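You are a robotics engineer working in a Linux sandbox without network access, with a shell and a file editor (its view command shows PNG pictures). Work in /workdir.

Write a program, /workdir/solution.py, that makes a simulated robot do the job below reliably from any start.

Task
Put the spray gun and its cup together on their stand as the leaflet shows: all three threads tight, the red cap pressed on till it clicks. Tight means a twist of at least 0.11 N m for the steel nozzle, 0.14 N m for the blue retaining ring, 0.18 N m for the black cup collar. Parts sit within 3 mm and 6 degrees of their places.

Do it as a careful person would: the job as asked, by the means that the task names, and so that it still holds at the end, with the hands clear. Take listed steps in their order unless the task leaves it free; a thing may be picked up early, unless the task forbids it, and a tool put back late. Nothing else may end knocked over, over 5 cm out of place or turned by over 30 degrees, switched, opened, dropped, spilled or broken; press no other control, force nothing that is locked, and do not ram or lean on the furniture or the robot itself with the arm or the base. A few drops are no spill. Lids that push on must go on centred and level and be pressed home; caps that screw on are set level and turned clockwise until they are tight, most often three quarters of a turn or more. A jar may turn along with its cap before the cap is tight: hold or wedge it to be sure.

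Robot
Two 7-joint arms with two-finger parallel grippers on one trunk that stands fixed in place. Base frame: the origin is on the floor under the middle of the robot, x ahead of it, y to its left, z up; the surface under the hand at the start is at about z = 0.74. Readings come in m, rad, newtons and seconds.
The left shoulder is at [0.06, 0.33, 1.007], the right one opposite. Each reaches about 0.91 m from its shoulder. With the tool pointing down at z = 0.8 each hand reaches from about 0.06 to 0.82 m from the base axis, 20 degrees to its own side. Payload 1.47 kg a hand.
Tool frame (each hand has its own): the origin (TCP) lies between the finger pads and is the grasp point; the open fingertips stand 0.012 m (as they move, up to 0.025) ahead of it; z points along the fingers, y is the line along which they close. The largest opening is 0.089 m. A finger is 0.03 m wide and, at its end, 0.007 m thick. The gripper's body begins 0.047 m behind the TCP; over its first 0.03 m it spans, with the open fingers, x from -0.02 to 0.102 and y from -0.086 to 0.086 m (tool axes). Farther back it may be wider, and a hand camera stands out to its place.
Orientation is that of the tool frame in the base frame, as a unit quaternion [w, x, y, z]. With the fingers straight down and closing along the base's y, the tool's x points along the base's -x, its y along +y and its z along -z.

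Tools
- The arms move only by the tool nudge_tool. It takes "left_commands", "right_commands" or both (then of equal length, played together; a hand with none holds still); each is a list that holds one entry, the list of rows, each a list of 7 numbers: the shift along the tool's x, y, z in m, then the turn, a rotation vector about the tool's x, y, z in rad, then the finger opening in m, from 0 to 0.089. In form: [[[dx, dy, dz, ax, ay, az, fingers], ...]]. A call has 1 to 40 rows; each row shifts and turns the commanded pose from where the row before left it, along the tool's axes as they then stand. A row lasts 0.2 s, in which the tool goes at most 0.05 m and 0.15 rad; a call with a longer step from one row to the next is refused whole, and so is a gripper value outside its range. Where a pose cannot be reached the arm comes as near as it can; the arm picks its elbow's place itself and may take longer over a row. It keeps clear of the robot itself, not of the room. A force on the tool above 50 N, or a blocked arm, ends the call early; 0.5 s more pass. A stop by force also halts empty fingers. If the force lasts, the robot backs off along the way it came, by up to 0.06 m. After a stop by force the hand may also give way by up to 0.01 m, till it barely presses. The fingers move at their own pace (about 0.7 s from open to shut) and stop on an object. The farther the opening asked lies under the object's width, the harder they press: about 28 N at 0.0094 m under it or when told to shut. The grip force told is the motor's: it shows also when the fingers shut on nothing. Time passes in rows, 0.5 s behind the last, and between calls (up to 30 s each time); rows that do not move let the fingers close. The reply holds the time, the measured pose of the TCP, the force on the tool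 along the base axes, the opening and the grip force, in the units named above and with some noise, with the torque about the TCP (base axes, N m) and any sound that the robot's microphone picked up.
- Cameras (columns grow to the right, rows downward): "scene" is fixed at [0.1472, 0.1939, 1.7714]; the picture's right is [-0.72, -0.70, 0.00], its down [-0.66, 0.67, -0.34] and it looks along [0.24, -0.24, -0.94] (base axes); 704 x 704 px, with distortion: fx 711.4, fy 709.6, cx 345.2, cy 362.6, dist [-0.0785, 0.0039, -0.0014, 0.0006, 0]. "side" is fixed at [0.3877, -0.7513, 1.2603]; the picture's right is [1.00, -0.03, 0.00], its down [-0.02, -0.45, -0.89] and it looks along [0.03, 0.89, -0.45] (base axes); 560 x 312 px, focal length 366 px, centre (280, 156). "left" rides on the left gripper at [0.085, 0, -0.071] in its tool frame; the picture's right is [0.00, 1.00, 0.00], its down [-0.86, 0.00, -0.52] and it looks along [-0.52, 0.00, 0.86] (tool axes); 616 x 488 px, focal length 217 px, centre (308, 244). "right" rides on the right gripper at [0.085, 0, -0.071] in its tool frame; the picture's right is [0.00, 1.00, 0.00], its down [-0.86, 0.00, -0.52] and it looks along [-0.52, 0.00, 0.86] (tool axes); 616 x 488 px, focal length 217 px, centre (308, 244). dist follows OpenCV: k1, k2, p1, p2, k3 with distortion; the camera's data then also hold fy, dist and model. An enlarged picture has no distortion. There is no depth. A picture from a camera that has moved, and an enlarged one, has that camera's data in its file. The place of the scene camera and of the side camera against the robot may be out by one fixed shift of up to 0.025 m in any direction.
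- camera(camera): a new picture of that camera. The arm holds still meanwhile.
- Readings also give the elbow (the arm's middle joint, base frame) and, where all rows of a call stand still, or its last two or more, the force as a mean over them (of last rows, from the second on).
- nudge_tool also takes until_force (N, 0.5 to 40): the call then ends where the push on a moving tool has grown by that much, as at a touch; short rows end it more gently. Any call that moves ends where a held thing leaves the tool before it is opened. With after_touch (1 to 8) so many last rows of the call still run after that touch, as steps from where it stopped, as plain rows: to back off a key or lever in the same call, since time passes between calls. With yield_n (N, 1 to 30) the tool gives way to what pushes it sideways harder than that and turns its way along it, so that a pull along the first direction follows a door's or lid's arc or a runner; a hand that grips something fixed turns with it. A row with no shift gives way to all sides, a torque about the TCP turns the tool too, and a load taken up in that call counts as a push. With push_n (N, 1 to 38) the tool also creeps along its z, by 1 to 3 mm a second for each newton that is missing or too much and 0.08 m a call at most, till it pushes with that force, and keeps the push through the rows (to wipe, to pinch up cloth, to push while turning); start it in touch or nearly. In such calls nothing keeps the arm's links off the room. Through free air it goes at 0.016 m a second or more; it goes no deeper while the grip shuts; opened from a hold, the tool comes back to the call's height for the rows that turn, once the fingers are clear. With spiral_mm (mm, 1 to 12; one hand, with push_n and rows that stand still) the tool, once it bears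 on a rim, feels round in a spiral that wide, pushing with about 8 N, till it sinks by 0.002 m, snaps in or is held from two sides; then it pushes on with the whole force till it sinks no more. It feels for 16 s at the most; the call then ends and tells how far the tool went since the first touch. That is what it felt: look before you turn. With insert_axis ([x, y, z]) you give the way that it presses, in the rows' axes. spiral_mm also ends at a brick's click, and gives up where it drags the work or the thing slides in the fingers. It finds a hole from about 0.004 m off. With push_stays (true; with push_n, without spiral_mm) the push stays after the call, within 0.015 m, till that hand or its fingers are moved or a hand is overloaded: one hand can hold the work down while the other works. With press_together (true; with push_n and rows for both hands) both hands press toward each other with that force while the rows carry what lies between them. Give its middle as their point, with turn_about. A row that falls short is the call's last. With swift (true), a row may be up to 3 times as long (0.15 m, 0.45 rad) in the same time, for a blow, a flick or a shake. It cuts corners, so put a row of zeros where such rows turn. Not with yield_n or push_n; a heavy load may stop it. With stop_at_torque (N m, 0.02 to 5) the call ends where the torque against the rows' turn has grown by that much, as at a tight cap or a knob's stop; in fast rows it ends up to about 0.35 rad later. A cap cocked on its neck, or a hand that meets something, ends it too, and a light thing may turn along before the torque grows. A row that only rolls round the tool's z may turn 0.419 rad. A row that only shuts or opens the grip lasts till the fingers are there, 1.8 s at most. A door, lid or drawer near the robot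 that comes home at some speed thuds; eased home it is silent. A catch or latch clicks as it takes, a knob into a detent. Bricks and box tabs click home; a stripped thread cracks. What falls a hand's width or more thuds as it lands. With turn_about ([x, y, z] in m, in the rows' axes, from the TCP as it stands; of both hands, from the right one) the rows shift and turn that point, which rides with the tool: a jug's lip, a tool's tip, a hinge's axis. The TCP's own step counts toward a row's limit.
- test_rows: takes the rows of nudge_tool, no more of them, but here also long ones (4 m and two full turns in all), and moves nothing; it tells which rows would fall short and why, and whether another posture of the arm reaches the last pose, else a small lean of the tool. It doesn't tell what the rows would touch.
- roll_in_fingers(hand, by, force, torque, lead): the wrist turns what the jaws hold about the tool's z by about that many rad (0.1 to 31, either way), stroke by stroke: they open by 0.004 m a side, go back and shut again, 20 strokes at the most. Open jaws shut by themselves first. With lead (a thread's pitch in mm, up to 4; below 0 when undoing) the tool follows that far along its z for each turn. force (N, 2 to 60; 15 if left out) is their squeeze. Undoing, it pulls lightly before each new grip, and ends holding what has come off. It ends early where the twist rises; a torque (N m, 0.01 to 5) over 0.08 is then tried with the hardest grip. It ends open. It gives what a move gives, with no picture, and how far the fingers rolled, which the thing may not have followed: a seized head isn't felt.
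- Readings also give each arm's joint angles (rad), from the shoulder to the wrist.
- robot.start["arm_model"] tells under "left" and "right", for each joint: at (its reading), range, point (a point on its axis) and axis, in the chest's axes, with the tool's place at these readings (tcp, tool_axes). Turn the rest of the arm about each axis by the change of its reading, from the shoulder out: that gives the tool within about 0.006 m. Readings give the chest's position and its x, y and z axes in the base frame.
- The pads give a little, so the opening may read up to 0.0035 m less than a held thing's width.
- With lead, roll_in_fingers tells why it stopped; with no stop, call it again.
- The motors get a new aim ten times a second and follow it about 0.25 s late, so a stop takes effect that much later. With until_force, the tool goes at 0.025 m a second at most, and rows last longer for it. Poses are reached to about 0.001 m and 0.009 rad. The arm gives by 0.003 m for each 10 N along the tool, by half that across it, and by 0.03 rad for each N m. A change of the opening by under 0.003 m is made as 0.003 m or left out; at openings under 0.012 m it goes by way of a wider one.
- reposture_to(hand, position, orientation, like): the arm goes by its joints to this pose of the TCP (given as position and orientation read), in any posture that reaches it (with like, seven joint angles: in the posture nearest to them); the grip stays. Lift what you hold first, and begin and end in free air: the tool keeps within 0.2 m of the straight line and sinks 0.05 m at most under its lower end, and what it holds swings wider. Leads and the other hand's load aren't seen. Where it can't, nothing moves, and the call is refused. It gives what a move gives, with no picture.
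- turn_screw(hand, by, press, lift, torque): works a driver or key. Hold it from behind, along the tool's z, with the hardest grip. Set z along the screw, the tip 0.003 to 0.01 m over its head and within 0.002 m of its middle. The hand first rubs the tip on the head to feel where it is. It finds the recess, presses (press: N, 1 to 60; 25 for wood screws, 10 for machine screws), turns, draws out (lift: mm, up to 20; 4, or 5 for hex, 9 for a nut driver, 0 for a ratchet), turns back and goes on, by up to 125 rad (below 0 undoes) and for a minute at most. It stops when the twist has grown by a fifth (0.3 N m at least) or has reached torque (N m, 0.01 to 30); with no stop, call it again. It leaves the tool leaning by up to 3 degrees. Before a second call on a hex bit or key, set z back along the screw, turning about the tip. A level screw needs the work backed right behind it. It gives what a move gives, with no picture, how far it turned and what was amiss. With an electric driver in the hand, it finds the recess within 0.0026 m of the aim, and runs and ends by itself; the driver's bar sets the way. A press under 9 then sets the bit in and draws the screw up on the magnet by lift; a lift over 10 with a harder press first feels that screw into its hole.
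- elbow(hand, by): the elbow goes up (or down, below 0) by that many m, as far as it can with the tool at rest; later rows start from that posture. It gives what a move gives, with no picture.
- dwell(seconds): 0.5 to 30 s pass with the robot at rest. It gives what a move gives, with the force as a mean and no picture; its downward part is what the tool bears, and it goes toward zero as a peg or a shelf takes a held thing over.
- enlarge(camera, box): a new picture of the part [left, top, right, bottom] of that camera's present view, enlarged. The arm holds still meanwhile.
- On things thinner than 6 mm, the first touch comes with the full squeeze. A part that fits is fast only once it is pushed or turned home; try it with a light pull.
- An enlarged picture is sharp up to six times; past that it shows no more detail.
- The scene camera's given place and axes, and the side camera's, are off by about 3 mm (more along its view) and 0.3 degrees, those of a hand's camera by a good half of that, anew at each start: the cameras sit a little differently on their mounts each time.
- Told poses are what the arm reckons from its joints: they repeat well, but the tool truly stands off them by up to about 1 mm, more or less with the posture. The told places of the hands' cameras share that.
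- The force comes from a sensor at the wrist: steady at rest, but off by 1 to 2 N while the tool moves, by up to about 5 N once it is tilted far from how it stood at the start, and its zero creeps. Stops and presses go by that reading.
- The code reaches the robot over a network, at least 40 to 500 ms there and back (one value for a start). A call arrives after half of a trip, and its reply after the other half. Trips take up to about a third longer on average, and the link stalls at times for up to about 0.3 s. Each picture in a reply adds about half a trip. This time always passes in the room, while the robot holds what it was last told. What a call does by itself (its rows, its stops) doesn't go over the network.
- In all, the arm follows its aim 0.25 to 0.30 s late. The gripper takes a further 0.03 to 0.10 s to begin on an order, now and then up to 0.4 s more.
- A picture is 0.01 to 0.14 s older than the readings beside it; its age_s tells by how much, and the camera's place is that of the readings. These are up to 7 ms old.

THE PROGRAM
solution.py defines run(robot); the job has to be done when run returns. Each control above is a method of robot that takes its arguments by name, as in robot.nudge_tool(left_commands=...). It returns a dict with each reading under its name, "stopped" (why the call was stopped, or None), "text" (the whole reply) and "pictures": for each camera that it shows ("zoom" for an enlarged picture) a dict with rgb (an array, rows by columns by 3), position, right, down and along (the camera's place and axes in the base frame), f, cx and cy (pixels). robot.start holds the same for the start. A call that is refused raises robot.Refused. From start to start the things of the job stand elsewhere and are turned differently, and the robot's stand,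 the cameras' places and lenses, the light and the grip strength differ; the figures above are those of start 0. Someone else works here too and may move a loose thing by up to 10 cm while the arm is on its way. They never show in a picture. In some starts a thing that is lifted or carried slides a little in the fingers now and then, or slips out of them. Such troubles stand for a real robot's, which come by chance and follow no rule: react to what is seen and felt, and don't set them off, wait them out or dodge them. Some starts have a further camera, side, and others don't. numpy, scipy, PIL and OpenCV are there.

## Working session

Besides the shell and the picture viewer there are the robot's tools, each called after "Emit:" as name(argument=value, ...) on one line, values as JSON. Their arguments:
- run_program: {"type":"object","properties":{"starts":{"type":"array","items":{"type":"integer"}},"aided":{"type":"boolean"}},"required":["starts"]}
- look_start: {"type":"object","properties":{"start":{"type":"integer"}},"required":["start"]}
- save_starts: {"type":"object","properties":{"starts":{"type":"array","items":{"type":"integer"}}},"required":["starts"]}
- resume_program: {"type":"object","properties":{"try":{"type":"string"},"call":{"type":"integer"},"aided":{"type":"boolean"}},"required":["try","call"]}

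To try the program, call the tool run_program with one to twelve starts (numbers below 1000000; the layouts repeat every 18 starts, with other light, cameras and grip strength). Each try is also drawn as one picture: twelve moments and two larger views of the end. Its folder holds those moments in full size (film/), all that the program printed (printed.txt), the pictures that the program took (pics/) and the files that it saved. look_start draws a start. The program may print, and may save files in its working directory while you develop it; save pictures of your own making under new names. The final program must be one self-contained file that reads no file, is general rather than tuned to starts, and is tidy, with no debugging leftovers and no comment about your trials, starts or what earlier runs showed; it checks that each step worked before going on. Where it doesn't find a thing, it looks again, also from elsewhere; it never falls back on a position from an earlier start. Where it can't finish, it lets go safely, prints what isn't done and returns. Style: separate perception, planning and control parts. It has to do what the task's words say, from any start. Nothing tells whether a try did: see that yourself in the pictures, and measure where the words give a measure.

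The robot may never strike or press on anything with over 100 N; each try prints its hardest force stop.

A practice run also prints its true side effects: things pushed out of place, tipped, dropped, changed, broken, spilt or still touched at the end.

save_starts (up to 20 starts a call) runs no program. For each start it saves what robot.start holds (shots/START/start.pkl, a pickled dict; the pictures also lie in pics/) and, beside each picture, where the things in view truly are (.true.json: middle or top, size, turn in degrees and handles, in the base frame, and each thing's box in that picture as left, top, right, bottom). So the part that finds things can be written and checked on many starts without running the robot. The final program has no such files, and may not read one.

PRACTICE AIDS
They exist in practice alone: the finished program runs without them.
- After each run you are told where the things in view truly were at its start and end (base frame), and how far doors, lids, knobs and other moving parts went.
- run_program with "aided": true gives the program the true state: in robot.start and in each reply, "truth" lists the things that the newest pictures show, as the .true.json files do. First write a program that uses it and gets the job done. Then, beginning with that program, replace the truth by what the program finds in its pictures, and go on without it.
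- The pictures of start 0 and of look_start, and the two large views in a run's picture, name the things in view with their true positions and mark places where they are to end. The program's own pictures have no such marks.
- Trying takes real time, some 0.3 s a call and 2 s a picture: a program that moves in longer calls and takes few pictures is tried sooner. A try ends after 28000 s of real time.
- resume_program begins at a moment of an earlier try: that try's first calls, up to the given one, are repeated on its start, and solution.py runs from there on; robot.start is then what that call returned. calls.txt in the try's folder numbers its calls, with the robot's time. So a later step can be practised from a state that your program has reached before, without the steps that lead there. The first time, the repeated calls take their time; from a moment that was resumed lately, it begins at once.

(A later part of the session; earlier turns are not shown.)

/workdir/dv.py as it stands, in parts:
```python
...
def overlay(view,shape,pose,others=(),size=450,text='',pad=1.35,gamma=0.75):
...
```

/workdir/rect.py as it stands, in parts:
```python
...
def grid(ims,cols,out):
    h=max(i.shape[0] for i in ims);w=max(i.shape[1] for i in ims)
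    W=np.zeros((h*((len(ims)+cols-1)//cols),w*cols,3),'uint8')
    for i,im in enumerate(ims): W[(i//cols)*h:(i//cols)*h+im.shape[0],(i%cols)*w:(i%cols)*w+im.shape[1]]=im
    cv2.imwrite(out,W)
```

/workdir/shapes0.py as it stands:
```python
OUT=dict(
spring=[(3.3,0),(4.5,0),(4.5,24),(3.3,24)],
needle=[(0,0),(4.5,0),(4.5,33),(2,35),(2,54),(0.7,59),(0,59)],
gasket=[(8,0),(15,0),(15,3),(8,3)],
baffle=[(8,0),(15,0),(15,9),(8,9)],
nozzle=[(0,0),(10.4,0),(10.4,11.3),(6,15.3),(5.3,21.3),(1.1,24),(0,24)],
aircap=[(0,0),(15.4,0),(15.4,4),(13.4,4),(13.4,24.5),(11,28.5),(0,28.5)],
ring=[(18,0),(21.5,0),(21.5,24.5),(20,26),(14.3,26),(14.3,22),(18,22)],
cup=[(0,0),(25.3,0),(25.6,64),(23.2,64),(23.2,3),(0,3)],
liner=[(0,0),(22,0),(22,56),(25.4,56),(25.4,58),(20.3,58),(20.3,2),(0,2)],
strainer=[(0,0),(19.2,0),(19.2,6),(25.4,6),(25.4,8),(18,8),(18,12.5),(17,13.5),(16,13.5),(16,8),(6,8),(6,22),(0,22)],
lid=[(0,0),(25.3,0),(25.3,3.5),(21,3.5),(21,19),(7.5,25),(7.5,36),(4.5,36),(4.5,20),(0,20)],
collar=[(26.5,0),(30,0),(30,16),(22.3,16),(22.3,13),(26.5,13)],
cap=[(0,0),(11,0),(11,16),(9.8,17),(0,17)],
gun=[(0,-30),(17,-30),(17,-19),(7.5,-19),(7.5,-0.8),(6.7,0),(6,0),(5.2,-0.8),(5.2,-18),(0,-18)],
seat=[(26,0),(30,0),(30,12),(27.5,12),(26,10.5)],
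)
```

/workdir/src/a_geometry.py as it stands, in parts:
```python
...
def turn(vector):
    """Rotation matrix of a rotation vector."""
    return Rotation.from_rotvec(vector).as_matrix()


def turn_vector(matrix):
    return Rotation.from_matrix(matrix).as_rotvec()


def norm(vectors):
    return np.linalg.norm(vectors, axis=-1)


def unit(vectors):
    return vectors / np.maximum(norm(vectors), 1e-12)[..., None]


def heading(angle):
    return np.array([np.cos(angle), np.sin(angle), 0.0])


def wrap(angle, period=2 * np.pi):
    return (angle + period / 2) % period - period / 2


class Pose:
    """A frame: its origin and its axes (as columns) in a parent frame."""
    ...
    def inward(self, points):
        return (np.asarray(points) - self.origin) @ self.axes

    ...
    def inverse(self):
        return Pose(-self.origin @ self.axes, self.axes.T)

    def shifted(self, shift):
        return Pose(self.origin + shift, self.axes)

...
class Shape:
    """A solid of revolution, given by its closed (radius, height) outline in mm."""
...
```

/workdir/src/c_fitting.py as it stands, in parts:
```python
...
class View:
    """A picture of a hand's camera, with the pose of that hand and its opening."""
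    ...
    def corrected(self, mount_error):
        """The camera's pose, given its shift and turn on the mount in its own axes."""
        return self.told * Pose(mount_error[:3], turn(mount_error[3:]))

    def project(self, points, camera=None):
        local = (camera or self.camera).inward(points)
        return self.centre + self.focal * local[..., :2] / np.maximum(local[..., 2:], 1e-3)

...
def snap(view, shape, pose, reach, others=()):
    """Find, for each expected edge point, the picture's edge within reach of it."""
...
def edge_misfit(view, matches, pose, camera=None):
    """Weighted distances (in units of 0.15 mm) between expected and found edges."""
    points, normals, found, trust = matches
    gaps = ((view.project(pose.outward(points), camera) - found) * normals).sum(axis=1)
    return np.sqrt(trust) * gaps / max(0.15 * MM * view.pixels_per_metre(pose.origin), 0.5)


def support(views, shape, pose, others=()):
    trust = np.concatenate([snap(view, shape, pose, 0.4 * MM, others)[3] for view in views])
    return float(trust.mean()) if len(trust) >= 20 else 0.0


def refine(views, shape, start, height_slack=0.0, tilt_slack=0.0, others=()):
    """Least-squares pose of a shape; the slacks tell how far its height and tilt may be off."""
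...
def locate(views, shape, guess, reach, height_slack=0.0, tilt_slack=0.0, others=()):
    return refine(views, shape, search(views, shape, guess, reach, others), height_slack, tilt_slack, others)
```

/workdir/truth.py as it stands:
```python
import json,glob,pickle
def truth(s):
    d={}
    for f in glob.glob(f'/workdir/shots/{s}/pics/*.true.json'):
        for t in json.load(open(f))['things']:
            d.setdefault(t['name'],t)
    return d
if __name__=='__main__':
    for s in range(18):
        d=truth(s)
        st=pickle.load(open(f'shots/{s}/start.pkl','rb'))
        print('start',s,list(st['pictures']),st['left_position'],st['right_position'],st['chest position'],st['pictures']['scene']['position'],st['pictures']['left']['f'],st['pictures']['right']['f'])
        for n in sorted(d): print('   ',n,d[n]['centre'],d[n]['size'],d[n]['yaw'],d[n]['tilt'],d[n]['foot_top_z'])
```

View /workdir/pics/a.png

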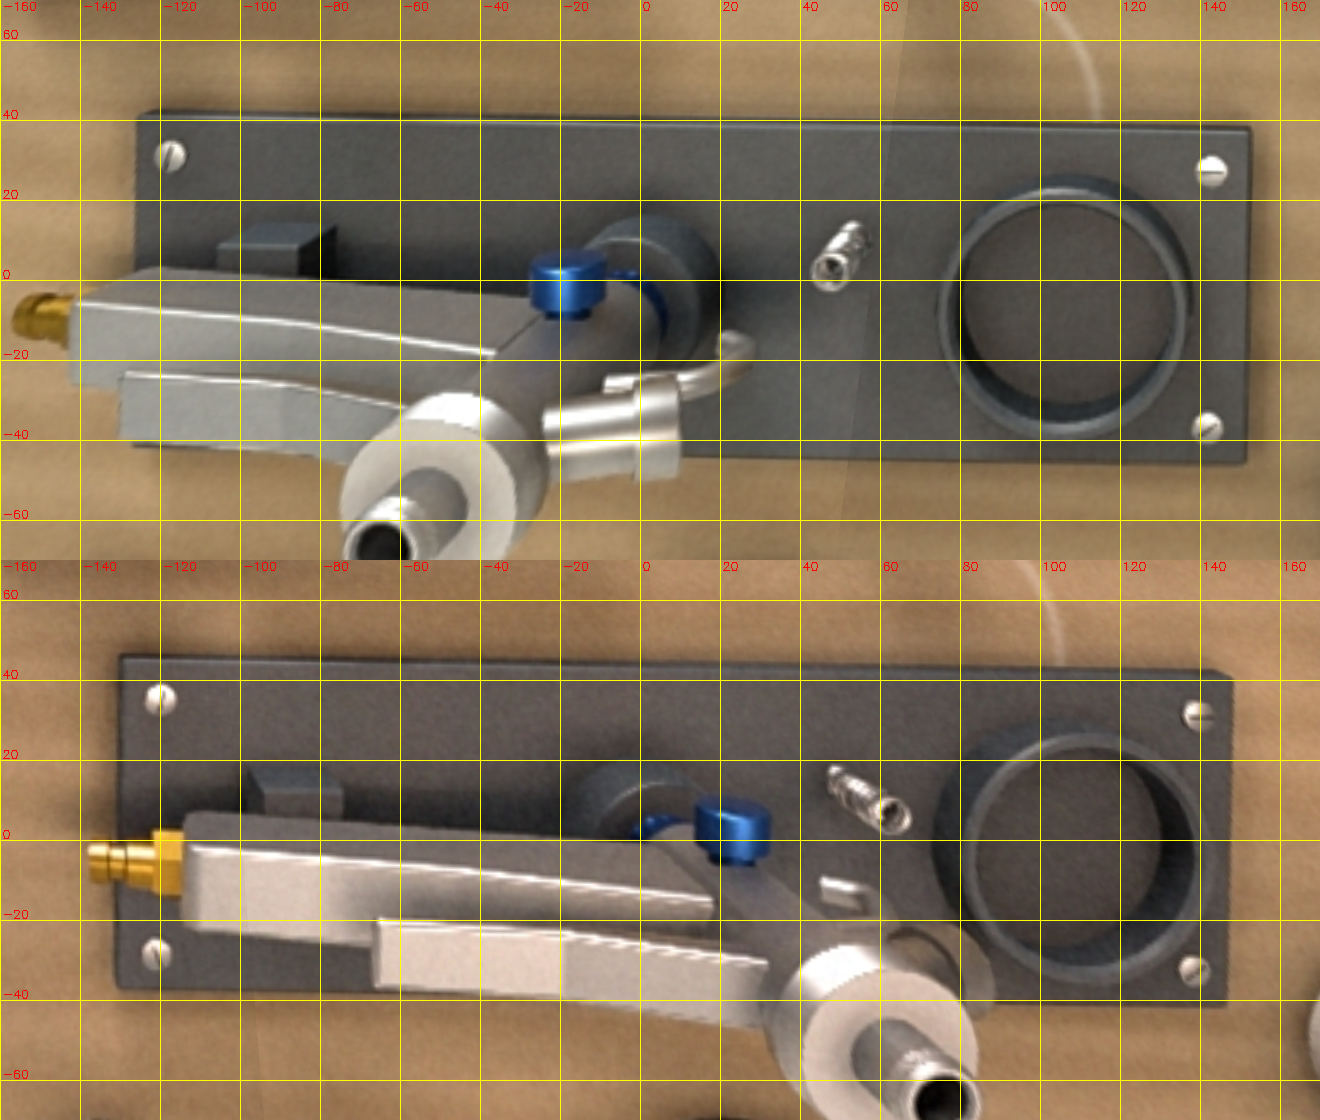

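```bash
cd /workdir
cat > src/k_arm.py <<'E'


# =============================================================================
# Control: one arm with its hand and camera
# =============================================================================

class Trouble(Exception):
    """A step did not go as planned."""


class Arm:
    """Moves one hand along straight lines and takes pictures with its camera."""

    def __init__(self, robot, side):
        self.robot, self.side = robot, side
        self.reach = Reach(side, robot.start["arm_model"][side], robot.start["chest position"])
        self.lens = robot.start["pictures"][side]
        self.mount_error = np.zeros(6)
        self.reply = robot.start
        self.asked_opening = min(self.opening, WIDE_OPEN)
        self.camera_in_tool = self.pose.inverse() * self._view(self.lens).told

    # ---- readings ----

    def call(self, control, **arguments):
        reply = getattr(self.robot, control)(**arguments)
        self.reply = {**self.reply, **reply}
        return reply

    def reading(self, name):
        return np.array(self.reply[f"{self.side}_{name}"], float)

    @property
    def pose(self):
        w, x, y, z = self.reading("orientation")
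        return Pose(self.reading("position"), Rotation.from_quat([x, y, z, w]).as_matrix())

    @property
    def opening(self):
        return float(self.reading("gripper_width"))

    @property
    def lift_force(self):
        return float(self.reading("contact_force")[2])

    @property
    def roll(self):
        """The wrist's roll, with the whole turns taken from its joint."""
        by_joint = np.pi + self.reading("joint angles")[6] * (1 if self.side == "right" else -1)
        return by_joint + wrap(self.reach.roll_of(self.pose) - by_joint)

    # ---- pictures ----

    def _view(self, picture):
        return View(picture, self.pose, self.opening, self.mount_error)

    def enlarge(self, centre, width):
        """An enlarged picture of the part of the camera's view that is so many pixels wide."""
        size = np.array(self.lens["rgb"].shape[1::-1])
        half = size * np.clip(width / size[0], 1 / 6, 1) / 2
        centre = np.clip(centre, half, size - half)
        box = np.round(np.concatenate([centre - half, centre + half])).astype(int).tolist()
        return self._view(self.call("enlarge", camera=self.side, box=box)["pictures"]["zoom"])

    def look_at(self, point, radius):
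        """An enlarged picture of a ball in space."""
        local = (self.pose * self.camera_in_tool).inward(point)
        depth = max(local[2], 0.03)
        centre = np.array([self.lens["cx"], self.lens["cy"]]) + self.lens["f"] * local[:2] / depth
        return self.enlarge(centre, 2.6 * self.lens["f"] * radius * norm(local) / depth ** 2)

    # ---- motion ----

    def rows(self, waypoints, step=0.04):
        """Rows that lead through the waypoints and keep the wrist within its range."""
        rows, last, roll = [], self.pose, self.roll
        for goal in waypoints:
            for pose in self.reach.between(last, roll, goal, step):
                move = last.inverse() * pose
                rows.append([*move.origin.tolist(), *turn_vector(move.axes).tolist(), self.asked_opening])
                last = pose
            roll = self.reach.roll_towards(goal, roll)
        return rows

    def still(self, count):
        return [[0.0] * 6 + [self.asked_opening]] * count

    def play(self, rows, **options):
        """Play rows; returns why they were stopped, or None."""
        for first in range(0, len(rows), 40):
            options[f"{self.side}_commands"] = [rows[first:first + 40]]
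            stopped = self.call("nudge_tool", **options)["stopped"]
            if stopped:
                return stopped
        return None

    def move(self, *waypoints, step=0.04):
        """Go through free air."""
        for _ in range(3):
            stopped = self.play(self.rows(waypoints, step) + self.still(2))
            miss = self.pose.inverse() * waypoints[-1]
            if stopped:
                raise Trouble(f"the {self.side} arm was stopped: {stopped}")
            if norm(miss.origin) < 3 * MM and norm(turn_vector(miss.axes)) < 0.03:
                return
            waypoints = waypoints[-1:]
        raise Trouble(f"the {self.side} arm fell short by {norm(miss.origin):.3f} m")

    def set_opening(self, opening):
        self.asked_opening = float(np.clip(opening, 0, WIDE_OPEN))
        self.play(self.still(4))
E
cat > src/g_reach.py <<'E'


# =============================================================================
# Planning: what an arm can reach
# =============================================================================

WIDE_OPEN = 0.089


def tool_axes(camera_heading, lean=np.zeros(3)):
    """A hand that points down with its camera towards a heading, then leant by a rotation vector."""
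    return turn(lean) @ turn(UP * (camera_heading - np.pi)) @ TOOL_DOWN


def heading_and_lean(axes):
    axis = np.cross(-UP, axes[:, 2])
    lean = unit(axis) * np.arctan2(norm(axis), -axes[2, 2])
    camera_side = turn(-lean) @ axes[:, 0]
    return np.arctan2(camera_side[1], camera_side[0]), lean


class Reach:
    """An arm's workspace. Its wrist's roll runs from 0 to 2 pi; at both ends the camera faces the shoulder."""

    ROLL_MARGIN = 0.4

    def __init__(self, side, model, chest):
        joints = np.array(model["point"])
        self.side = side
        self.shoulder = joints[0] + chest
        self.span = norm(joints[3] - joints[0]) + norm(joints[4] - joints[3]) - 0.012
        wrist = (np.array(model["tool_axes"]) @ (joints[4] - model["tcp"]))
        self.wrist_back, self.wrist_aside = abs(wrist[2]), norm(wrist[:2])

    def bearing(self, point):
        return np.arctan2(*(point - self.shoulder)[1::-1])

    def spare(self, pose):
        """How much farther the arm could stretch at this pose."""
        way = pose.inward(self.shoulder) + [0, 0, self.wrist_back]
        return self.span - np.hypot(norm(way[:2]) - self.wrist_aside, way[2])

    def drawn_in(self, pose):
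        """The pose, drawn level towards the shoulder as far as needed to be in reach."""
        for _ in range(3):
            pose = pose.shifted(heading(self.bearing(pose.origin)) * min(self.spare(pose), 0))
        return pose

    def roll_of(self, pose):
        return (self.bearing(pose.origin) + np.pi - heading_and_lean(pose.axes)[0]) % (2 * np.pi)

    def roll_towards(self, goal, present):
        """The roll at a goal; just past the nominal end of the range, the wrist stays on its present side."""
        roll = self.roll_of(goal)
        near = present + wrap(roll - present)
        return near if -0.15 < near < 2 * np.pi + 0.15 else roll

    def pose(self, point, roll, lean=np.zeros(3)):
        return Pose(point, tool_axes(self.bearing(np.asarray(point)) + np.pi - roll, lean))

    def between(self, start, start_roll, goal, step):
        """Poses on the straight line from one pose to the next, a row apart."""
        goal_roll = self.roll_towards(goal, start_roll)
        start_lean, goal_lean = heading_and_lean(start.axes)[1], heading_and_lean(goal.axes)[1]
        swing = self.bearing(goal.origin) - self.bearing(start.origin) - (goal_roll - start_roll)
        count = int(max(norm(goal.origin - start.origin) / step,
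                        (abs(swing) + norm(goal_lean - start_lean)) / 0.12)) + 1
        first = heading_and_lean(start.axes)[0]
        return [Pose(start.origin + share * (goal.origin - start.origin),
                     tool_axes(first + share * swing, start_lean + share * (goal_lean - start_lean)))
                for share in np.arange(1, count + 1) / count]
E
cat > build.sh <<'E'
#!/bin/bash
# build.sh [dev files...] : joins src into solution.py
cd /workdir; cat src/[a-y]_*.py "$@" > solution.py; python3 -m py_compile solution.py && wc -l solution.py
E
chmod +x build.sh
cat > devsave.py <<'E'

import pickle
def dump(name,v):
    pickle.dump(dict(pic=dict(rgb=v.rgb,f=v.focal,cx=v.centre[0],cy=v.centre[1],position=v.told.origin,right=v.told.axes[:,0],down=v.told.axes[:,1],along=v.told.axes[:,2]),
      tool=(v.tool.origin,v.tool.axes),opening=v.opening,camera=(v.camera.origin,v.camera.axes)),open(name+'.pkl','wb'))
E
cat > ex4.py <<'E'
def run(robot):
    T={t['name']:t for t in robot.start['truth']}
    pickle.dump(robot.start['truth'],open('truth.pkl','wb'))
    A={s:Arm(robot,s) for s in('left','right')}
    G=np.array([0.568,0.055,0.884]);S=np.array([0.566,0.160,0.755])
    def park(a): a.move(a.reach.pose([0.33,0.42*np.sign(a.reach.shoulder[1]),1.08],np.clip(a.roll,0.6,5.6)))
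    for a in A.values(): park(a)
    print(A['left'].reach.__dict__)
    for s,a in A.items():
        k=0
        rolls=[0.6,1.9,3.2,4.5,5.7]
        if s=='left': rolls=rolls[::-1]
        for z,dx,dy in((0.95,0,0),(0.95,0.07,0.0),(1.06,0.0,0.06)):
            for r in rolls:
                p=a.reach.pose([G[0],G[1],z],r); p=a.reach.drawn_in(p.shifted(-p.axes[:,0]*dx+p.axes[:,1]*dy))
                a.move(p)
                dump(f'{s}_gun{k}',a.look_at(G-[0,0,0.01],0.03))
                if z<1 and dx==0: dump(f'{s}_seat{k}',a.look_at(S,0.04))
                print(s,k,round(r,2),round(a.roll,2),a.reading('joint angles'))
                k+=1
            rolls=rolls[::-1]
        for name,t in T.items():
            c=np.array(t['centre'])
            if name=='parts block' or (c[1]>0.07)!=(s=='left'): continue
            k=0
            for r,dx,z in((0.6,0.085,0.935),(0.6,-0.10,0.935),(2.8,-0.09,0.935),(2.8,0.03,0.935)):
                if s=='left': r=2*np.pi-r
                if c[0]>0.62 and r>2 and r<4: r=1.7 if s=='right' else 4.6
                p=a.reach.pose([c[0],c[1],z+0.0],r); p=a.reach.drawn_in(p.shifted(-p.axes[:,0]*dx))
                a.move(p)
                dump(f"{s}_{name.split()[-1]+name[:2]}{k}",a.look_at(c,max(t['size'])*0.7+0.005));k+=1
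        park(a)
E
cat >> dv.py <<'E'
def lv(f,err=None):
    d=pickle.load(open(f,'rb'));v=View(d['pic'],Pose(*d['tool']),d['opening'],np.zeros(6) if err is None else err)
    if err is None: v.camera=Pose(*d['camera'])
    return v
E
./build.sh devsave.py ex4.py
```

```text
525 solution.py
```

Emit:
run_program(starts=[11], aided=true)

```text
start 11: the program ran to its end; ended at 288 s after 180 calls; force stops 0; side effects: none; picture: runs/008_start11/film.png
truly, at the start (base frame, m): needle spring middle [0.557, 0.106, 0.76], turned 121.0 degrees; paint needle middle [0.472, -0.03, 0.775], turned -85.0 degrees; white gasket middle [0.477, -0.084, 0.757], turned -85.0 degrees; black baffle ring middle [0.558, -0.16, 0.744], turned -136.0 degrees; brass air cap middle [0.492, -0.229, 0.758], turned -14.0 degrees; grey outer cup middle [0.661, 0.364, 0.772], turned 173.0 degrees; white cup liner middle [0.621, 0.251, 0.769], turned 76.0 degrees; green strainer middle [0.379, -0.06, 0.751], turned 32.0 degrees; yellow cup lid middle [0.397, 0.168, 0.758], turned -155.0 degrees; steel nozzle middle [0.658, -0.078, 0.752], turned 80.0 degrees; blue retaining ring middle [0.486, -0.163, 0.753], turned 58.0 degrees; black cup collar middle [0.674, 0.081, 0.748], turned 142.0 degrees; red spout cap middle [0.47, 0.116, 0.748], turned 96.0 degrees; parts block middle [0.472, -0.035, 0.748], turned -85.0 degrees
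truly, at the end (base frame, m): needle spring middle [0.557, 0.106, 0.76], turned 121.0 degrees; paint needle middle [0.472, -0.03, 0.775], turned -85.0 degrees; white gasket middle [0.477, -0.084, 0.757], turned -85.0 degrees; black baffle ring middle [0.558, -0.16, 0.744], turned -136.0 degrees; brass air cap middle [0.492, -0.229, 0.758], turned -14.0 degrees; grey outer cup middle [0.661, 0.364, 0.772], turned 173.0 degrees; white cup liner middle [0.621, 0.251, 0.769], turned 76.0 degrees; green strainer middle [0.379, -0.06, 0.751], turned 32.0 degrees; yellow cup lid middle [0.397, 0.168, 0.758], turned -155.0 degrees; steel nozzle middle [0.658, -0.078, 0.752], turned 80.0 degrees; blue retaining ring middle [0.486, -0.163, 0.753], turned 58.0 degrees; black cup collar middle [0.674, 0.081, 0.748], turned 142.0 degrees; red spout cap middle [0.47, 0.116, 0.748], turned 96.0 degrees; white mailer right front ear middle [0.408, 0.583, 0.741], turned to -0.0 degrees (shut 90.0, open 0.0); white mailer right inner wall middle [0.487, 0.519, 0.741], turned to 0.0 degrees (shut 90.0, open 0.0); white mailer right wall top middle [0.487, 0.548, 0.741], turned to 0.0 degrees (shut 90.0, open 0.0)
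truly, parts that move: white mailer right front ear turns from 90 (shut) to 0 (open) degrees: -0 at the start, -0 to -0 on the way, -0 at the end; white mailer right inner wall turns from 90 (shut) to 0 (open) degrees: 0 at the start, 0 to 0 on the way, 0 at the end; white mailer right wall top turns from 90 (shut) to 0 (open) degrees: 0 at the start, 0 to 0 on the way, 0 at the end; white mailer right lid wing turns from 90 (shut) to 0 (open) degrees: 0 at the start, 0 to 0 on the way, 0 at the end; white mailer right back ear turns from 90 (shut) to 0 (open) degrees: 0 at the start, 0 to 0 on the way, 0 at the end
{'side': 'left', 'shoulder': array([0.06  , 0.3298, 1.0069]), 'span': np.float64(0.636818649302952), 'wrist_back': np.float64(0.24679987999999997), 'wrist_aside': np.float64(0.07597005949703145)}
left 0 5.7 5.7 [ 1.068  0.473 -0.716  1.588  0.318  1.203 -2.756]
left 1 4.5 4.5 [ 1.215  0.541 -0.923  1.588  0.456  1.237 -1.644]
left 2 3.2 3.21 [ 1.335  0.665 -1.14   1.569  0.621  1.311 -0.447]
left 3 1.9 1.9 [ 1.412  0.838 -1.353  1.546  0.824  1.428  0.757]
left 4 0.6 0.6 [ 1.438  0.988 -1.506  1.534  0.988  1.538  1.977]
left 5 0.6 0.54 [ 1.239  1.049 -1.374  1.175  1.014  1.607  2.154]
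left 6 1.9 1.78 [ 1.618  0.827 -1.417  1.641  0.829  1.41   0.845]
left 7 3.2 3.2 [ 1.665  0.499 -1.374  1.888  0.529  1.201 -0.442]
left 8 4.5 4.63 [ 1.148  0.508 -0.962  1.646  0.44   1.215 -1.77 ]
left 9 5.7 5.76 [ 0.846  0.71  -0.656  1.213  0.419  1.356 -2.829]
left 10 5.7 5.79 [ 0.997  0.302 -0.724  1.471  0.201  1.443 -2.78 ]
left 11 4.5 4.48 [ 1.323  0.208 -0.901  1.607  0.161  1.403 -1.454]
left 12 3.2 3.09 [ 1.274  0.529 -0.988  1.288  0.44   1.548 -0.208]
left 13 1.9 1.87 [ 0.942  0.84  -1.031  0.798  0.714  1.765  1.011]
left 14 0.6 0.68 [ 1.018  0.845 -1.292  0.99   0.822  1.761  2.103]
right 0 0.6 0.6 [ 1.     0.675 -0.546  1.23   0.344  1.332 -2.717]
right 1 1.9 1.89 [ 1.129  0.744 -0.78   1.215  0.506  1.375 -1.504]
right 2 3.2 3.2 [ 1.23   0.829 -0.993  1.208  0.674  1.433 -0.269]
right 3 4.5 4.5 [ 1.297  0.925 -1.178  1.203  0.829  1.499  0.962]
right 4 5.7 5.7 [ 1.316  1.002 -1.297  1.18   0.944  1.567  2.131]
right 5 5.7 5.76 [ 1.086  1.11  -1.176  0.737  0.981  1.67   2.323]
right 6 4.5 4.61 [ 1.445  0.904 -1.203  1.262  0.833  1.494  1.056]
right 7 3.2 3.2 [ 1.52   0.62  -1.133  1.616  0.579  1.283 -0.309]
right 8 1.9 1.79 [ 1.098  0.668 -0.815  1.356  0.482  1.319 -1.618]
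right 9 0.6 0.55 [ 0.791  0.923 -0.482  0.775  0.375  1.508 -2.724]
right 10 0.6 0.67 [ 0.956  0.728 -0.531  0.791  0.353  1.686 -2.602]
right 11 1.9 1.87 [ 0.92   0.785 -0.726  0.754  0.496  1.724 -1.454]
right 12 3.2 3.11 [ 0.925  0.817 -0.916  0.777  0.628  1.749 -0.265]
right 13 4.5 4.48 [ 1.41   0.665 -1.248  1.271  0.625  1.611  0.986]
right 14 5.7 5.78 [ 1.374  0.853 -1.351  1.035  0.848  1.773  2.255]
```

```bash
cd /workdir; cat > t3.py <<'E'
from dv import *
from shapes0 import OUT
R='runs/008_start11/'
def aim(v,sh,g,reach=0.006):
    f=locate([v],sh,g,reach)
    f=refine([v],sh,f.pose)
    return f
def calib(obs,marks):
    # obs: (view,pixel,mark index)
    def res(x):
        r=[]
        for v,px,i in obs:
            P=marks[i]+x[6+3*i:9+3*i]
            cam=v.corrected(x[:6]);d=cam.axes@np.r_[(px-v.centre)/v.focal,1]
            r.append(np.cross(unit(d),P-cam.origin)/0.0003)
        return np.concatenate(r+[x[:3]/0.002,x[3:6]/0.004,x[6:]/0.01])
    s=least_squares(res,np.zeros(6+3*len(marks)),x_scale=0.001)
    return s.x,norm(s.fun[:3*len(obs)].reshape(-1,3))*0.3
if __name__=='__main__':
  import shapes1
  OUT=shapes1.OUT
  marks=[np.array([0.568,0.055,0.884]),np.array([0.566,0.160,0.748])]
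  E={}
  for s in('left','right'):
    obs=[]
    for i,(n,cnt) in enumerate((('gun',15),('seat',5))):
        for k in range(cnt):
            v=lv(R+f'{s}_{n}{k}.pkl');f=aim(v,Shape(OUT[n]),Pose(marks[i]))
            if f.support>0.3: obs.append((v,v.project(f.pose.origin),i))
            print(s,n,k,np.round((f.pose.origin-marks[i])*1000,2),round(f.support,2))
    for sub in(range(len(obs)),range(5),range(10),[0,2,4,10,12,14],[0,2,4,5,7,9],[1,3,6,8,11,13]):
        x,r=calib([obs[i] for i in sub],marks);print(np.round(x*1000,2),np.round(r,2))
    E[s]=calib(obs,marks)[0]
  pickle.dump(E,open(R+'cal.pkl','wb'))
E
cp shapes0.py shapes1.py; python3 t3.py
```

```text
left gun 0 [1.56 1.13 0.  ] 0.77
left gun 1 [0.06 0.69 0.  ] 0.76
left gun 2 [-0.31 -0.97  0.  ] 0.72
left gun 3 [ 1.36 -1.72  0.  ] 0.78
left gun 4 [ 2.82 -0.1   0.  ] 0.81
left gun 5 [1.86 0.2  0.  ] 0.82
left gun 6 [ 1.78 -0.69  0.  ] 0.82
left gun 7 [ 0.5  -1.15  0.  ] 0.88
left gun 8 [0.06 0.09 0.  ] 0.86
left gun 9 [0.93 0.88 0.  ] 0.82
left gun 10 [1.64 1.08 0.  ] 0.68
left gun 11 [-0.07  1.02  0.  ] 0.73
left gun 12 [-0.54 -0.8   0.  ] 0.69
left gun 13 [ 1.41 -1.77  0.  ] 0.69
left gun 14 [ 2.59 -0.02  0.  ] 0.7
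left seat 0 [2.13 1.74 0.  ] 0.48
left seat 1 [0.24 1.13 0.  ] 0.41
left seat 2 [ 0.68 -1.5   0.  ] 0.49
left seat 3 [ 1.97 -0.94  0.  ] 0.5
left seat 4 [ 3.84 -0.48  0.  ] 0.47
[-0.7   0.29  0.03  1.25 -4.01  3.28  1.02 -0.19  1.25  2.23 -0.75  1.79] [0.1  0.2  0.05 0.12 0.27 0.11 0.27 0.12 0.06 0.05 0.07 0.16 0.29 0.17
 0.23 0.16 0.15 0.42 0.84 0.7 ]
[-1.21 -0.05  0.03  0.02 -0.82 -0.04  1.08 -0.23  1.01  0.    0.    0.  ] [0.1  0.13 0.09 0.14 0.24]
[-0.9   0.13  0.16 -0.03 -2.36  2.83  1.04 -0.2   1.36  0.    0.    0.  ] [0.07 0.14 0.09 0.11 0.31 0.17 0.24 0.06 0.03 0.03]
[-1.28 -0.31 -0.13  0.95 -0.73  0.6   1.02 -0.16  0.29  0.    0.    0.  ] [0.18 0.02 0.23 0.16 0.23 0.19]
[-0.97  0.08  0.17  0.02 -2.19  2.58  1.04 -0.22  1.25  0.    0.    0.  ] [0.07 0.06 0.28 0.2  0.03 0.02]
[-0.52  0.44  0.27  2.67 -4.55  1.27  1.03 -0.19  1.11  0.    0.    0.  ] [0.13 0.14 0.22 0.01 0.11 0.1 ]
right gun 0 [ 1.05 -0.14  0.  ] 0.64
right gun 1 [1.3  0.37 0.  ] 0.7
right gun 2 [ 1.02 -1.44  0.  ] 0.68
right gun 3 [ 1.15 -1.47  0.  ] 0.71
right gun 4 [ 0.19 -0.96  0.  ] 0.69
right gun 5 [ 0.88 -0.43  0.  ] 0.79
right gun 6 [ 0.84 -1.01  0.  ] 0.82
right gun 7 [ 1.1  -1.01  0.  ] 0.8
right gun 8 [ 1.28 -0.46  0.  ] 0.79
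right gun 9 [ 0.95 -0.79  0.  ] 0.75
right gun 10 [ 0.68 -0.26  0.  ] 0.61
right gun 11 [1.24 0.41 0.  ] 0.73
right gun 12 [ 1.49 -1.06  0.  ] 0.63
right gun 13 [ 0.38 -1.6   0.  ] 0.69
right gun 14 [-0.15 -0.96  0.  ] 0.64
right seat 0 [ 2.41 -0.15  0.  ] 0.46
right seat 1 [ 3.44 -0.26  0.  ] 0.48
right seat 2 [ 2.97 -1.05  0.  ] 0.43
right seat 3 [ 2.8  -3.34  0.  ] 0.44
right seat 4 [ 0.92 -2.02  0.  ] 0.37
[ 0.14 -0.58 -0.1  -4.52 -4.13  2.26  0.94 -0.75 -0.04  2.9  -1.26  0.18] [0.29 0.65 0.45 0.4  0.25 0.32 0.05 0.1  0.2  0.35 0.57 0.41 0.32 0.33
 0.15 0.55 0.31 0.7  0.65 0.51]
[-0.53  0.59  0.48 -0.38 -0.38 -0.18  0.95 -0.72  0.71  0.    0.    0.  ] [0.34 0.52 0.57 0.3  0.16]
[-0.2  -0.1  -0.04 -0.11 -1.98  2.98  1.02 -0.75 -0.64  0.    0.    0.  ] [0.33 0.56 0.59 0.25 0.24 0.28 0.08 0.07 0.2  0.33]
[-0.46  0.39  0.29 -0.38 -1.1  -1.61  0.8  -0.87  0.89  0.    0.    0.  ] [0.21 0.11 0.28 0.14 0.15 0.23]
[-0.18 -0.12 -0.1  -0.12 -2.09  3.38  0.93 -0.87 -0.13  0.    0.    0.  ] [0.21 0.18 0.35 0.28 0.17 0.21]
[-0.27 -0.18 -0.11 -1.53 -2.06  1.65  0.89 -0.54 -1.18  0.    0.    0.  ] [0.11 0.07 0.15 0.2  0.27 0.2 ]
```

```bash
cd /workdir; cat > shapes1.py <<'E'
OUT=dict(
spring=[(3.3,0),(4.5,0),(4.5,24),(3.3,24)],
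needle=[(0,0),(4.5,0),(4.5,33),(2,35),(2,54),(0.7,59),(0,59)],
gasket=[(8,0),(15,0),(15,3),(8.6,3),(8,2.5)],
baffle=[(8,0),(15,0),(15,8.3),(14.3,9),(8,9)],
nozzle=[(0,0),(10.4,0),(10.4,11.3),(6,15.3),(5.3,21.3),(1.3,24),(0,24)],
aircap=[(0,0),(15.4,0),(15.4,4),(13.4,4),(13.4,24.5),(11,28.5),(2,28.5),(2,22),(0,22)],
ring=[(18,0),(21.5,0),(21.5,24.5),(20,26),(14.3,26),(14.3,22),(18,22)],
cup=[(0,0),(25.3,0),(25.3,64),(24,64),(23.2,63),(23.2,3),(0,3)],
liner=[(0,0),(22,0),(22,56),(25.4,56),(25.4,58),(21,58),(20.2,57),(20.2,2),(0,2)],
strainer=[(0,0),(19.2,0),(19.2,6),(25.4,6),(25.4,8),(18,8),(18,12.5),(17,13.5),(16,13.5),(16,6.5),(6,6.5),(6,21),(5,22),(0,22)],
lid=[(0,0),(25.3,0),(25.3,3.5),(21,3.5),(21,19),(8,25),(8,36),(4.5,36),(4.5,20),(0,20)],
collar=[(26.5,0),(30,0),(30,16),(22.3,16),(22.3,13),(26.5,13)],
cap=[(0,0),(11,0),(11,15.5),(9.5,17),(0,17)],
gun=[(0,-30),(17,-30),(17,-19),(7.5,-19),(7.5,-0.8),(6.7,0),(6,0),(5.2,-0.8),(5.2,-28),(0,-28)],
seat=[(26,0),(31,0),(31,13),(30,14),(27.5,14),(26,12)],
)
E
cat > t4.py <<'E'
from dv import *
import shapes1,glob
R='runs/008_start11/'
NM=dict(spring='needle spring',needle='paint needle',gasket='white gasket',baffle='black baffle ring',nozzle='steel nozzle',aircap='brass air cap',ring='blue retaining ring',cup='grey outer cup',liner='white cup liner',strainer='green strainer',lid='yellow cup lid',collar='black cup collar',cap='red spout cap')
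from truth import truth
T=truth(11);E=pickle.load(open(R+'cal.pkl','rb'))
def data(k):
    if k in NM:
        t=T[NM[k]];fs=sorted(glob.glob(R+'*_'+NM[k].split()[-1]+NM[k][:2]+'?.pkl'));g=Pose([*t['centre'][:2],t['foot_top_z'][0]])
    else: fs=sorted(glob.glob(R+f'*_{k}[0-9].pkl'));g=Pose({'gun':[0.569,0.0545,0.884],'seat':[0.5685,0.159,0.748]}[k])
    return [lv(f,E[f.split('/')[-1].split('_')[0]][:6]) for f in fs],g
def fit_outline(k,o):
    V,g=data(k);o=np.array(o,float)
    g=locate(V,Shape(o),g,0.004,0.001).pose
    ur,ir=np.unique(o[:,0],return_inverse=True);uz,iz=np.unique(o[:,1],return_inverse=True)
    p0=np.r_[ur,uz];sl=np.full(len(p0),1.0);sl[:len(ur)][ur==0]=1e-3;sl[len(ur):][uz==0]=1e-3
    n=len(p0);x=np.zeros(n+3+3*len(V))
    outl=lambda x:np.stack([(p0+x[:n]*sl)[:len(ur)][ir],(p0+x[:n]*sl)[len(ur):][iz]],1)
    pose=lambda x,i:g.shifted((x[n:n+3]+0.4*x[n+3+3*i:n+6+3*i])*MM)
    for reach in(1.2,1.0,0.8,0.6,0.5,0.4,0.4):
        oc=outl(x);sh=Shape(oc);M=[]
        for i,v in enumerate(V):
            m=snap(v,sh,pose(x,i),reach*MM);rz=np.stack([norm(m[0][:,:2]),m[0][:,2]],1)/MM
            a,b=oc,np.roll(oc,-1,0);t=np.clip(((rz[:,None]-a)*(b-a)).sum(-1)/np.maximum(((b-a)**2).sum(-1),1e-9),0,1)
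            j=np.argmin(norm(a+t[...,None]*(b-a)-rz[:,None]),1);M.append((m,j,t[np.arange(len(j)),j],unit(m[0][:,:2])))
        def res(x):
            oc=outl(x)*MM;r=[]
            for i,(v,(m,j,t,u)) in enumerate(zip(V,M)):
                rz=oc[j]*(1-t[:,None])+np.roll(oc,-1,0)[j]*t[:,None]
                r.append(edge_misfit(v,(np.c_[u*rz[:,:1],rz[:,1]],)+m[1:],pose(x,i)))
            return np.concatenate(r+[x*0.7]*30)
        x=least_squares(res,x,loss='cauchy',max_nfev=10).x
    oc=np.round(outl(x),2);sh=Shape(oc)
    print(f'{k}=',[tuple(map(float,np.round(p,1))) for p in oc],', #',np.round(x[n:n+3]+(g.origin-data(k)[1].origin)*1000,1),[round(support([v],sh,pose(x,i)),2) for i,v in enumerate(V)][:5],flush=True)
    return [overlay(V[i],sh,pose(x,i),text=k,size=380,pad=1.08) for i in((1,3) if k in NM else (0,6))]
if __name__=='__main__':
    ims=[]
    for k in sys.argv[1:] or shapes1.OUT: ims+=fit_outline(k,shapes1.OUT[k])
    grid(ims[:16],4,'pics/a.png')
    if ims[16:]: grid(ims[16:],4,'pics/b.png')
E
time python3 t4.py
```

```text
spring= [(3.2, 0.0), (4.5, 0.0), (4.5, 23.4), (3.2, 23.4)] , # [-1.5 -0.1  1. ] [0.91, 0.73, 0.51, 0.6]
needle= [(0.0, 0.0), (4.6, 0.0), (4.6, 33.0), (1.9, 35.1), (1.9, 53.8), (0.7, 59.0), (0.0, 59.0)] , # [-1.4 -0.4 -1.1] [0.84, 0.65, 0.73, 0.78]
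gasket= [(7.9, 0.0), (15.0, 0.0), (15.0, 1.8), (7.8, 1.8), (7.9, 1.8)] , # [-1.8 -1.2  0. ] [0.99, 0.76, 0.86, 0.99]
baffle= [(7.9, 0.0), (14.9, 0.0), (14.9, 7.7), (15.0, 7.5), (7.9, 7.5)] , # [-2.  -1.3 -0.6] [0.0, 0.86, 0.93, 0.0]
nozzle= [(0.0, 0.0), (10.6, 0.0), (10.6, 11.1), (6.0, 15.2), (5.2, 21.0), (1.2, 24.1), (0.0, 24.1)] , # [-1.1 -0.9 -1.2] [0.76, 0.73, 0.78, 0.8]
aircap= [(0.0, 0.0), (15.4, 0.0), (15.4, 3.8), (13.5, 3.8), (13.5, 23.6), (11.0, 27.7), (1.8, 27.7), (1.8, 22.0), (0.0, 22.0)] , # [-1.6 -0.8 -0.2] [0.92, 0.74, 0.71, 0.81]
ring= [(17.2, 0.0), (21.4, 0.0), (21.4, 23.5), (20.0, 25.3), (14.0, 25.3), (14.0, 21.4), (17.2, 21.4)] , # [-1.3 -1.  -0.4] [0.98, 0.89, 0.86, 0.9]
cup= [(0.0, 0.0), (26.0, 0.0), (26.0, 62.4), (23.9, 62.4), (22.9, 61.4), (22.9, 2.8), (0.0, 2.8)] , # [-1.2  0.2  1.9] [0.9, 0.79, 0.85, 0.88]
liner= [(0.0, 0.0), (22.4, 0.0), (22.4, 55.7), (25.5, 55.7), (25.5, 57.7), (20.7, 57.7), (19.8, 56.6), (19.8, 3.2), (0.0, 3.2)] , # [-0.8  0.1  0.8] [0.83, 0.7, 0.77, 0.8]
strainer= [(0.0, 0.0), (19.2, 0.0), (19.2, 6.1), (25.4, 6.1), (25.4, 8.0), (18.0, 8.0), (18.0, 12.2), (17.0, 13.0), (15.9, 13.0), (15.9, 7.2), (6.0, 7.2), (6.0, 21.1), (5.0, 22.2), (0.0, 22.2)] , # [-1.3 -0.5 -0.7] [0.9, 0.78, 0.83, 0.88]
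lid= [(0.0, 0.0), (25.4, 0.0), (25.4, 2.9), (21.4, 2.9), (21.4, 17.8), (8.0, 23.9), (8.0, 35.6), (4.3, 35.6), (4.3, 19.9), (0.0, 19.9)] , # [-1.1 -0.2  1.3] [0.94, 0.82, 0.87, 0.91]
collar= [(26.0, 0.0), (30.0, 0.0), (30.0, 14.6), (22.3, 14.6), (22.3, 12.1), (26.0, 12.1)] , # [-0.5  0.2  1.2] [0.83, 0.57, 0.76, 0.83]
cap= [(0.0, 0.0), (10.9, 0.0), (10.9, 14.4), (9.5, 16.5), (0.0, 16.5)] , # [-1.   0.3  1.4] [0.96, 0.88, 0.86, 0.92]
gun= [(0.0, -29.8), (16.5, -29.8), (16.5, -18.0), (7.5, -18.0), (7.5, -1.2), (6.5, -0.0), (5.7, -0.0), (4.9, -1.2), (4.9, -27.9), (0.0, -27.9)] , # [0.1 0.1 0.4] [0.86, 0.81, 0.82, 0.86, 0.84]
seat= [(26.2, -0.0), (30.8, -0.0), (30.8, 12.8), (29.8, 13.8), (27.8, 13.8), (26.2, 12.3)] , # [ 0.4 -0.5  0.1] [0.42, 0.36, 0.42, 0.44, 0.46]
real	0m34.455s
user	0m55.914s
sys	0m0.431s
```

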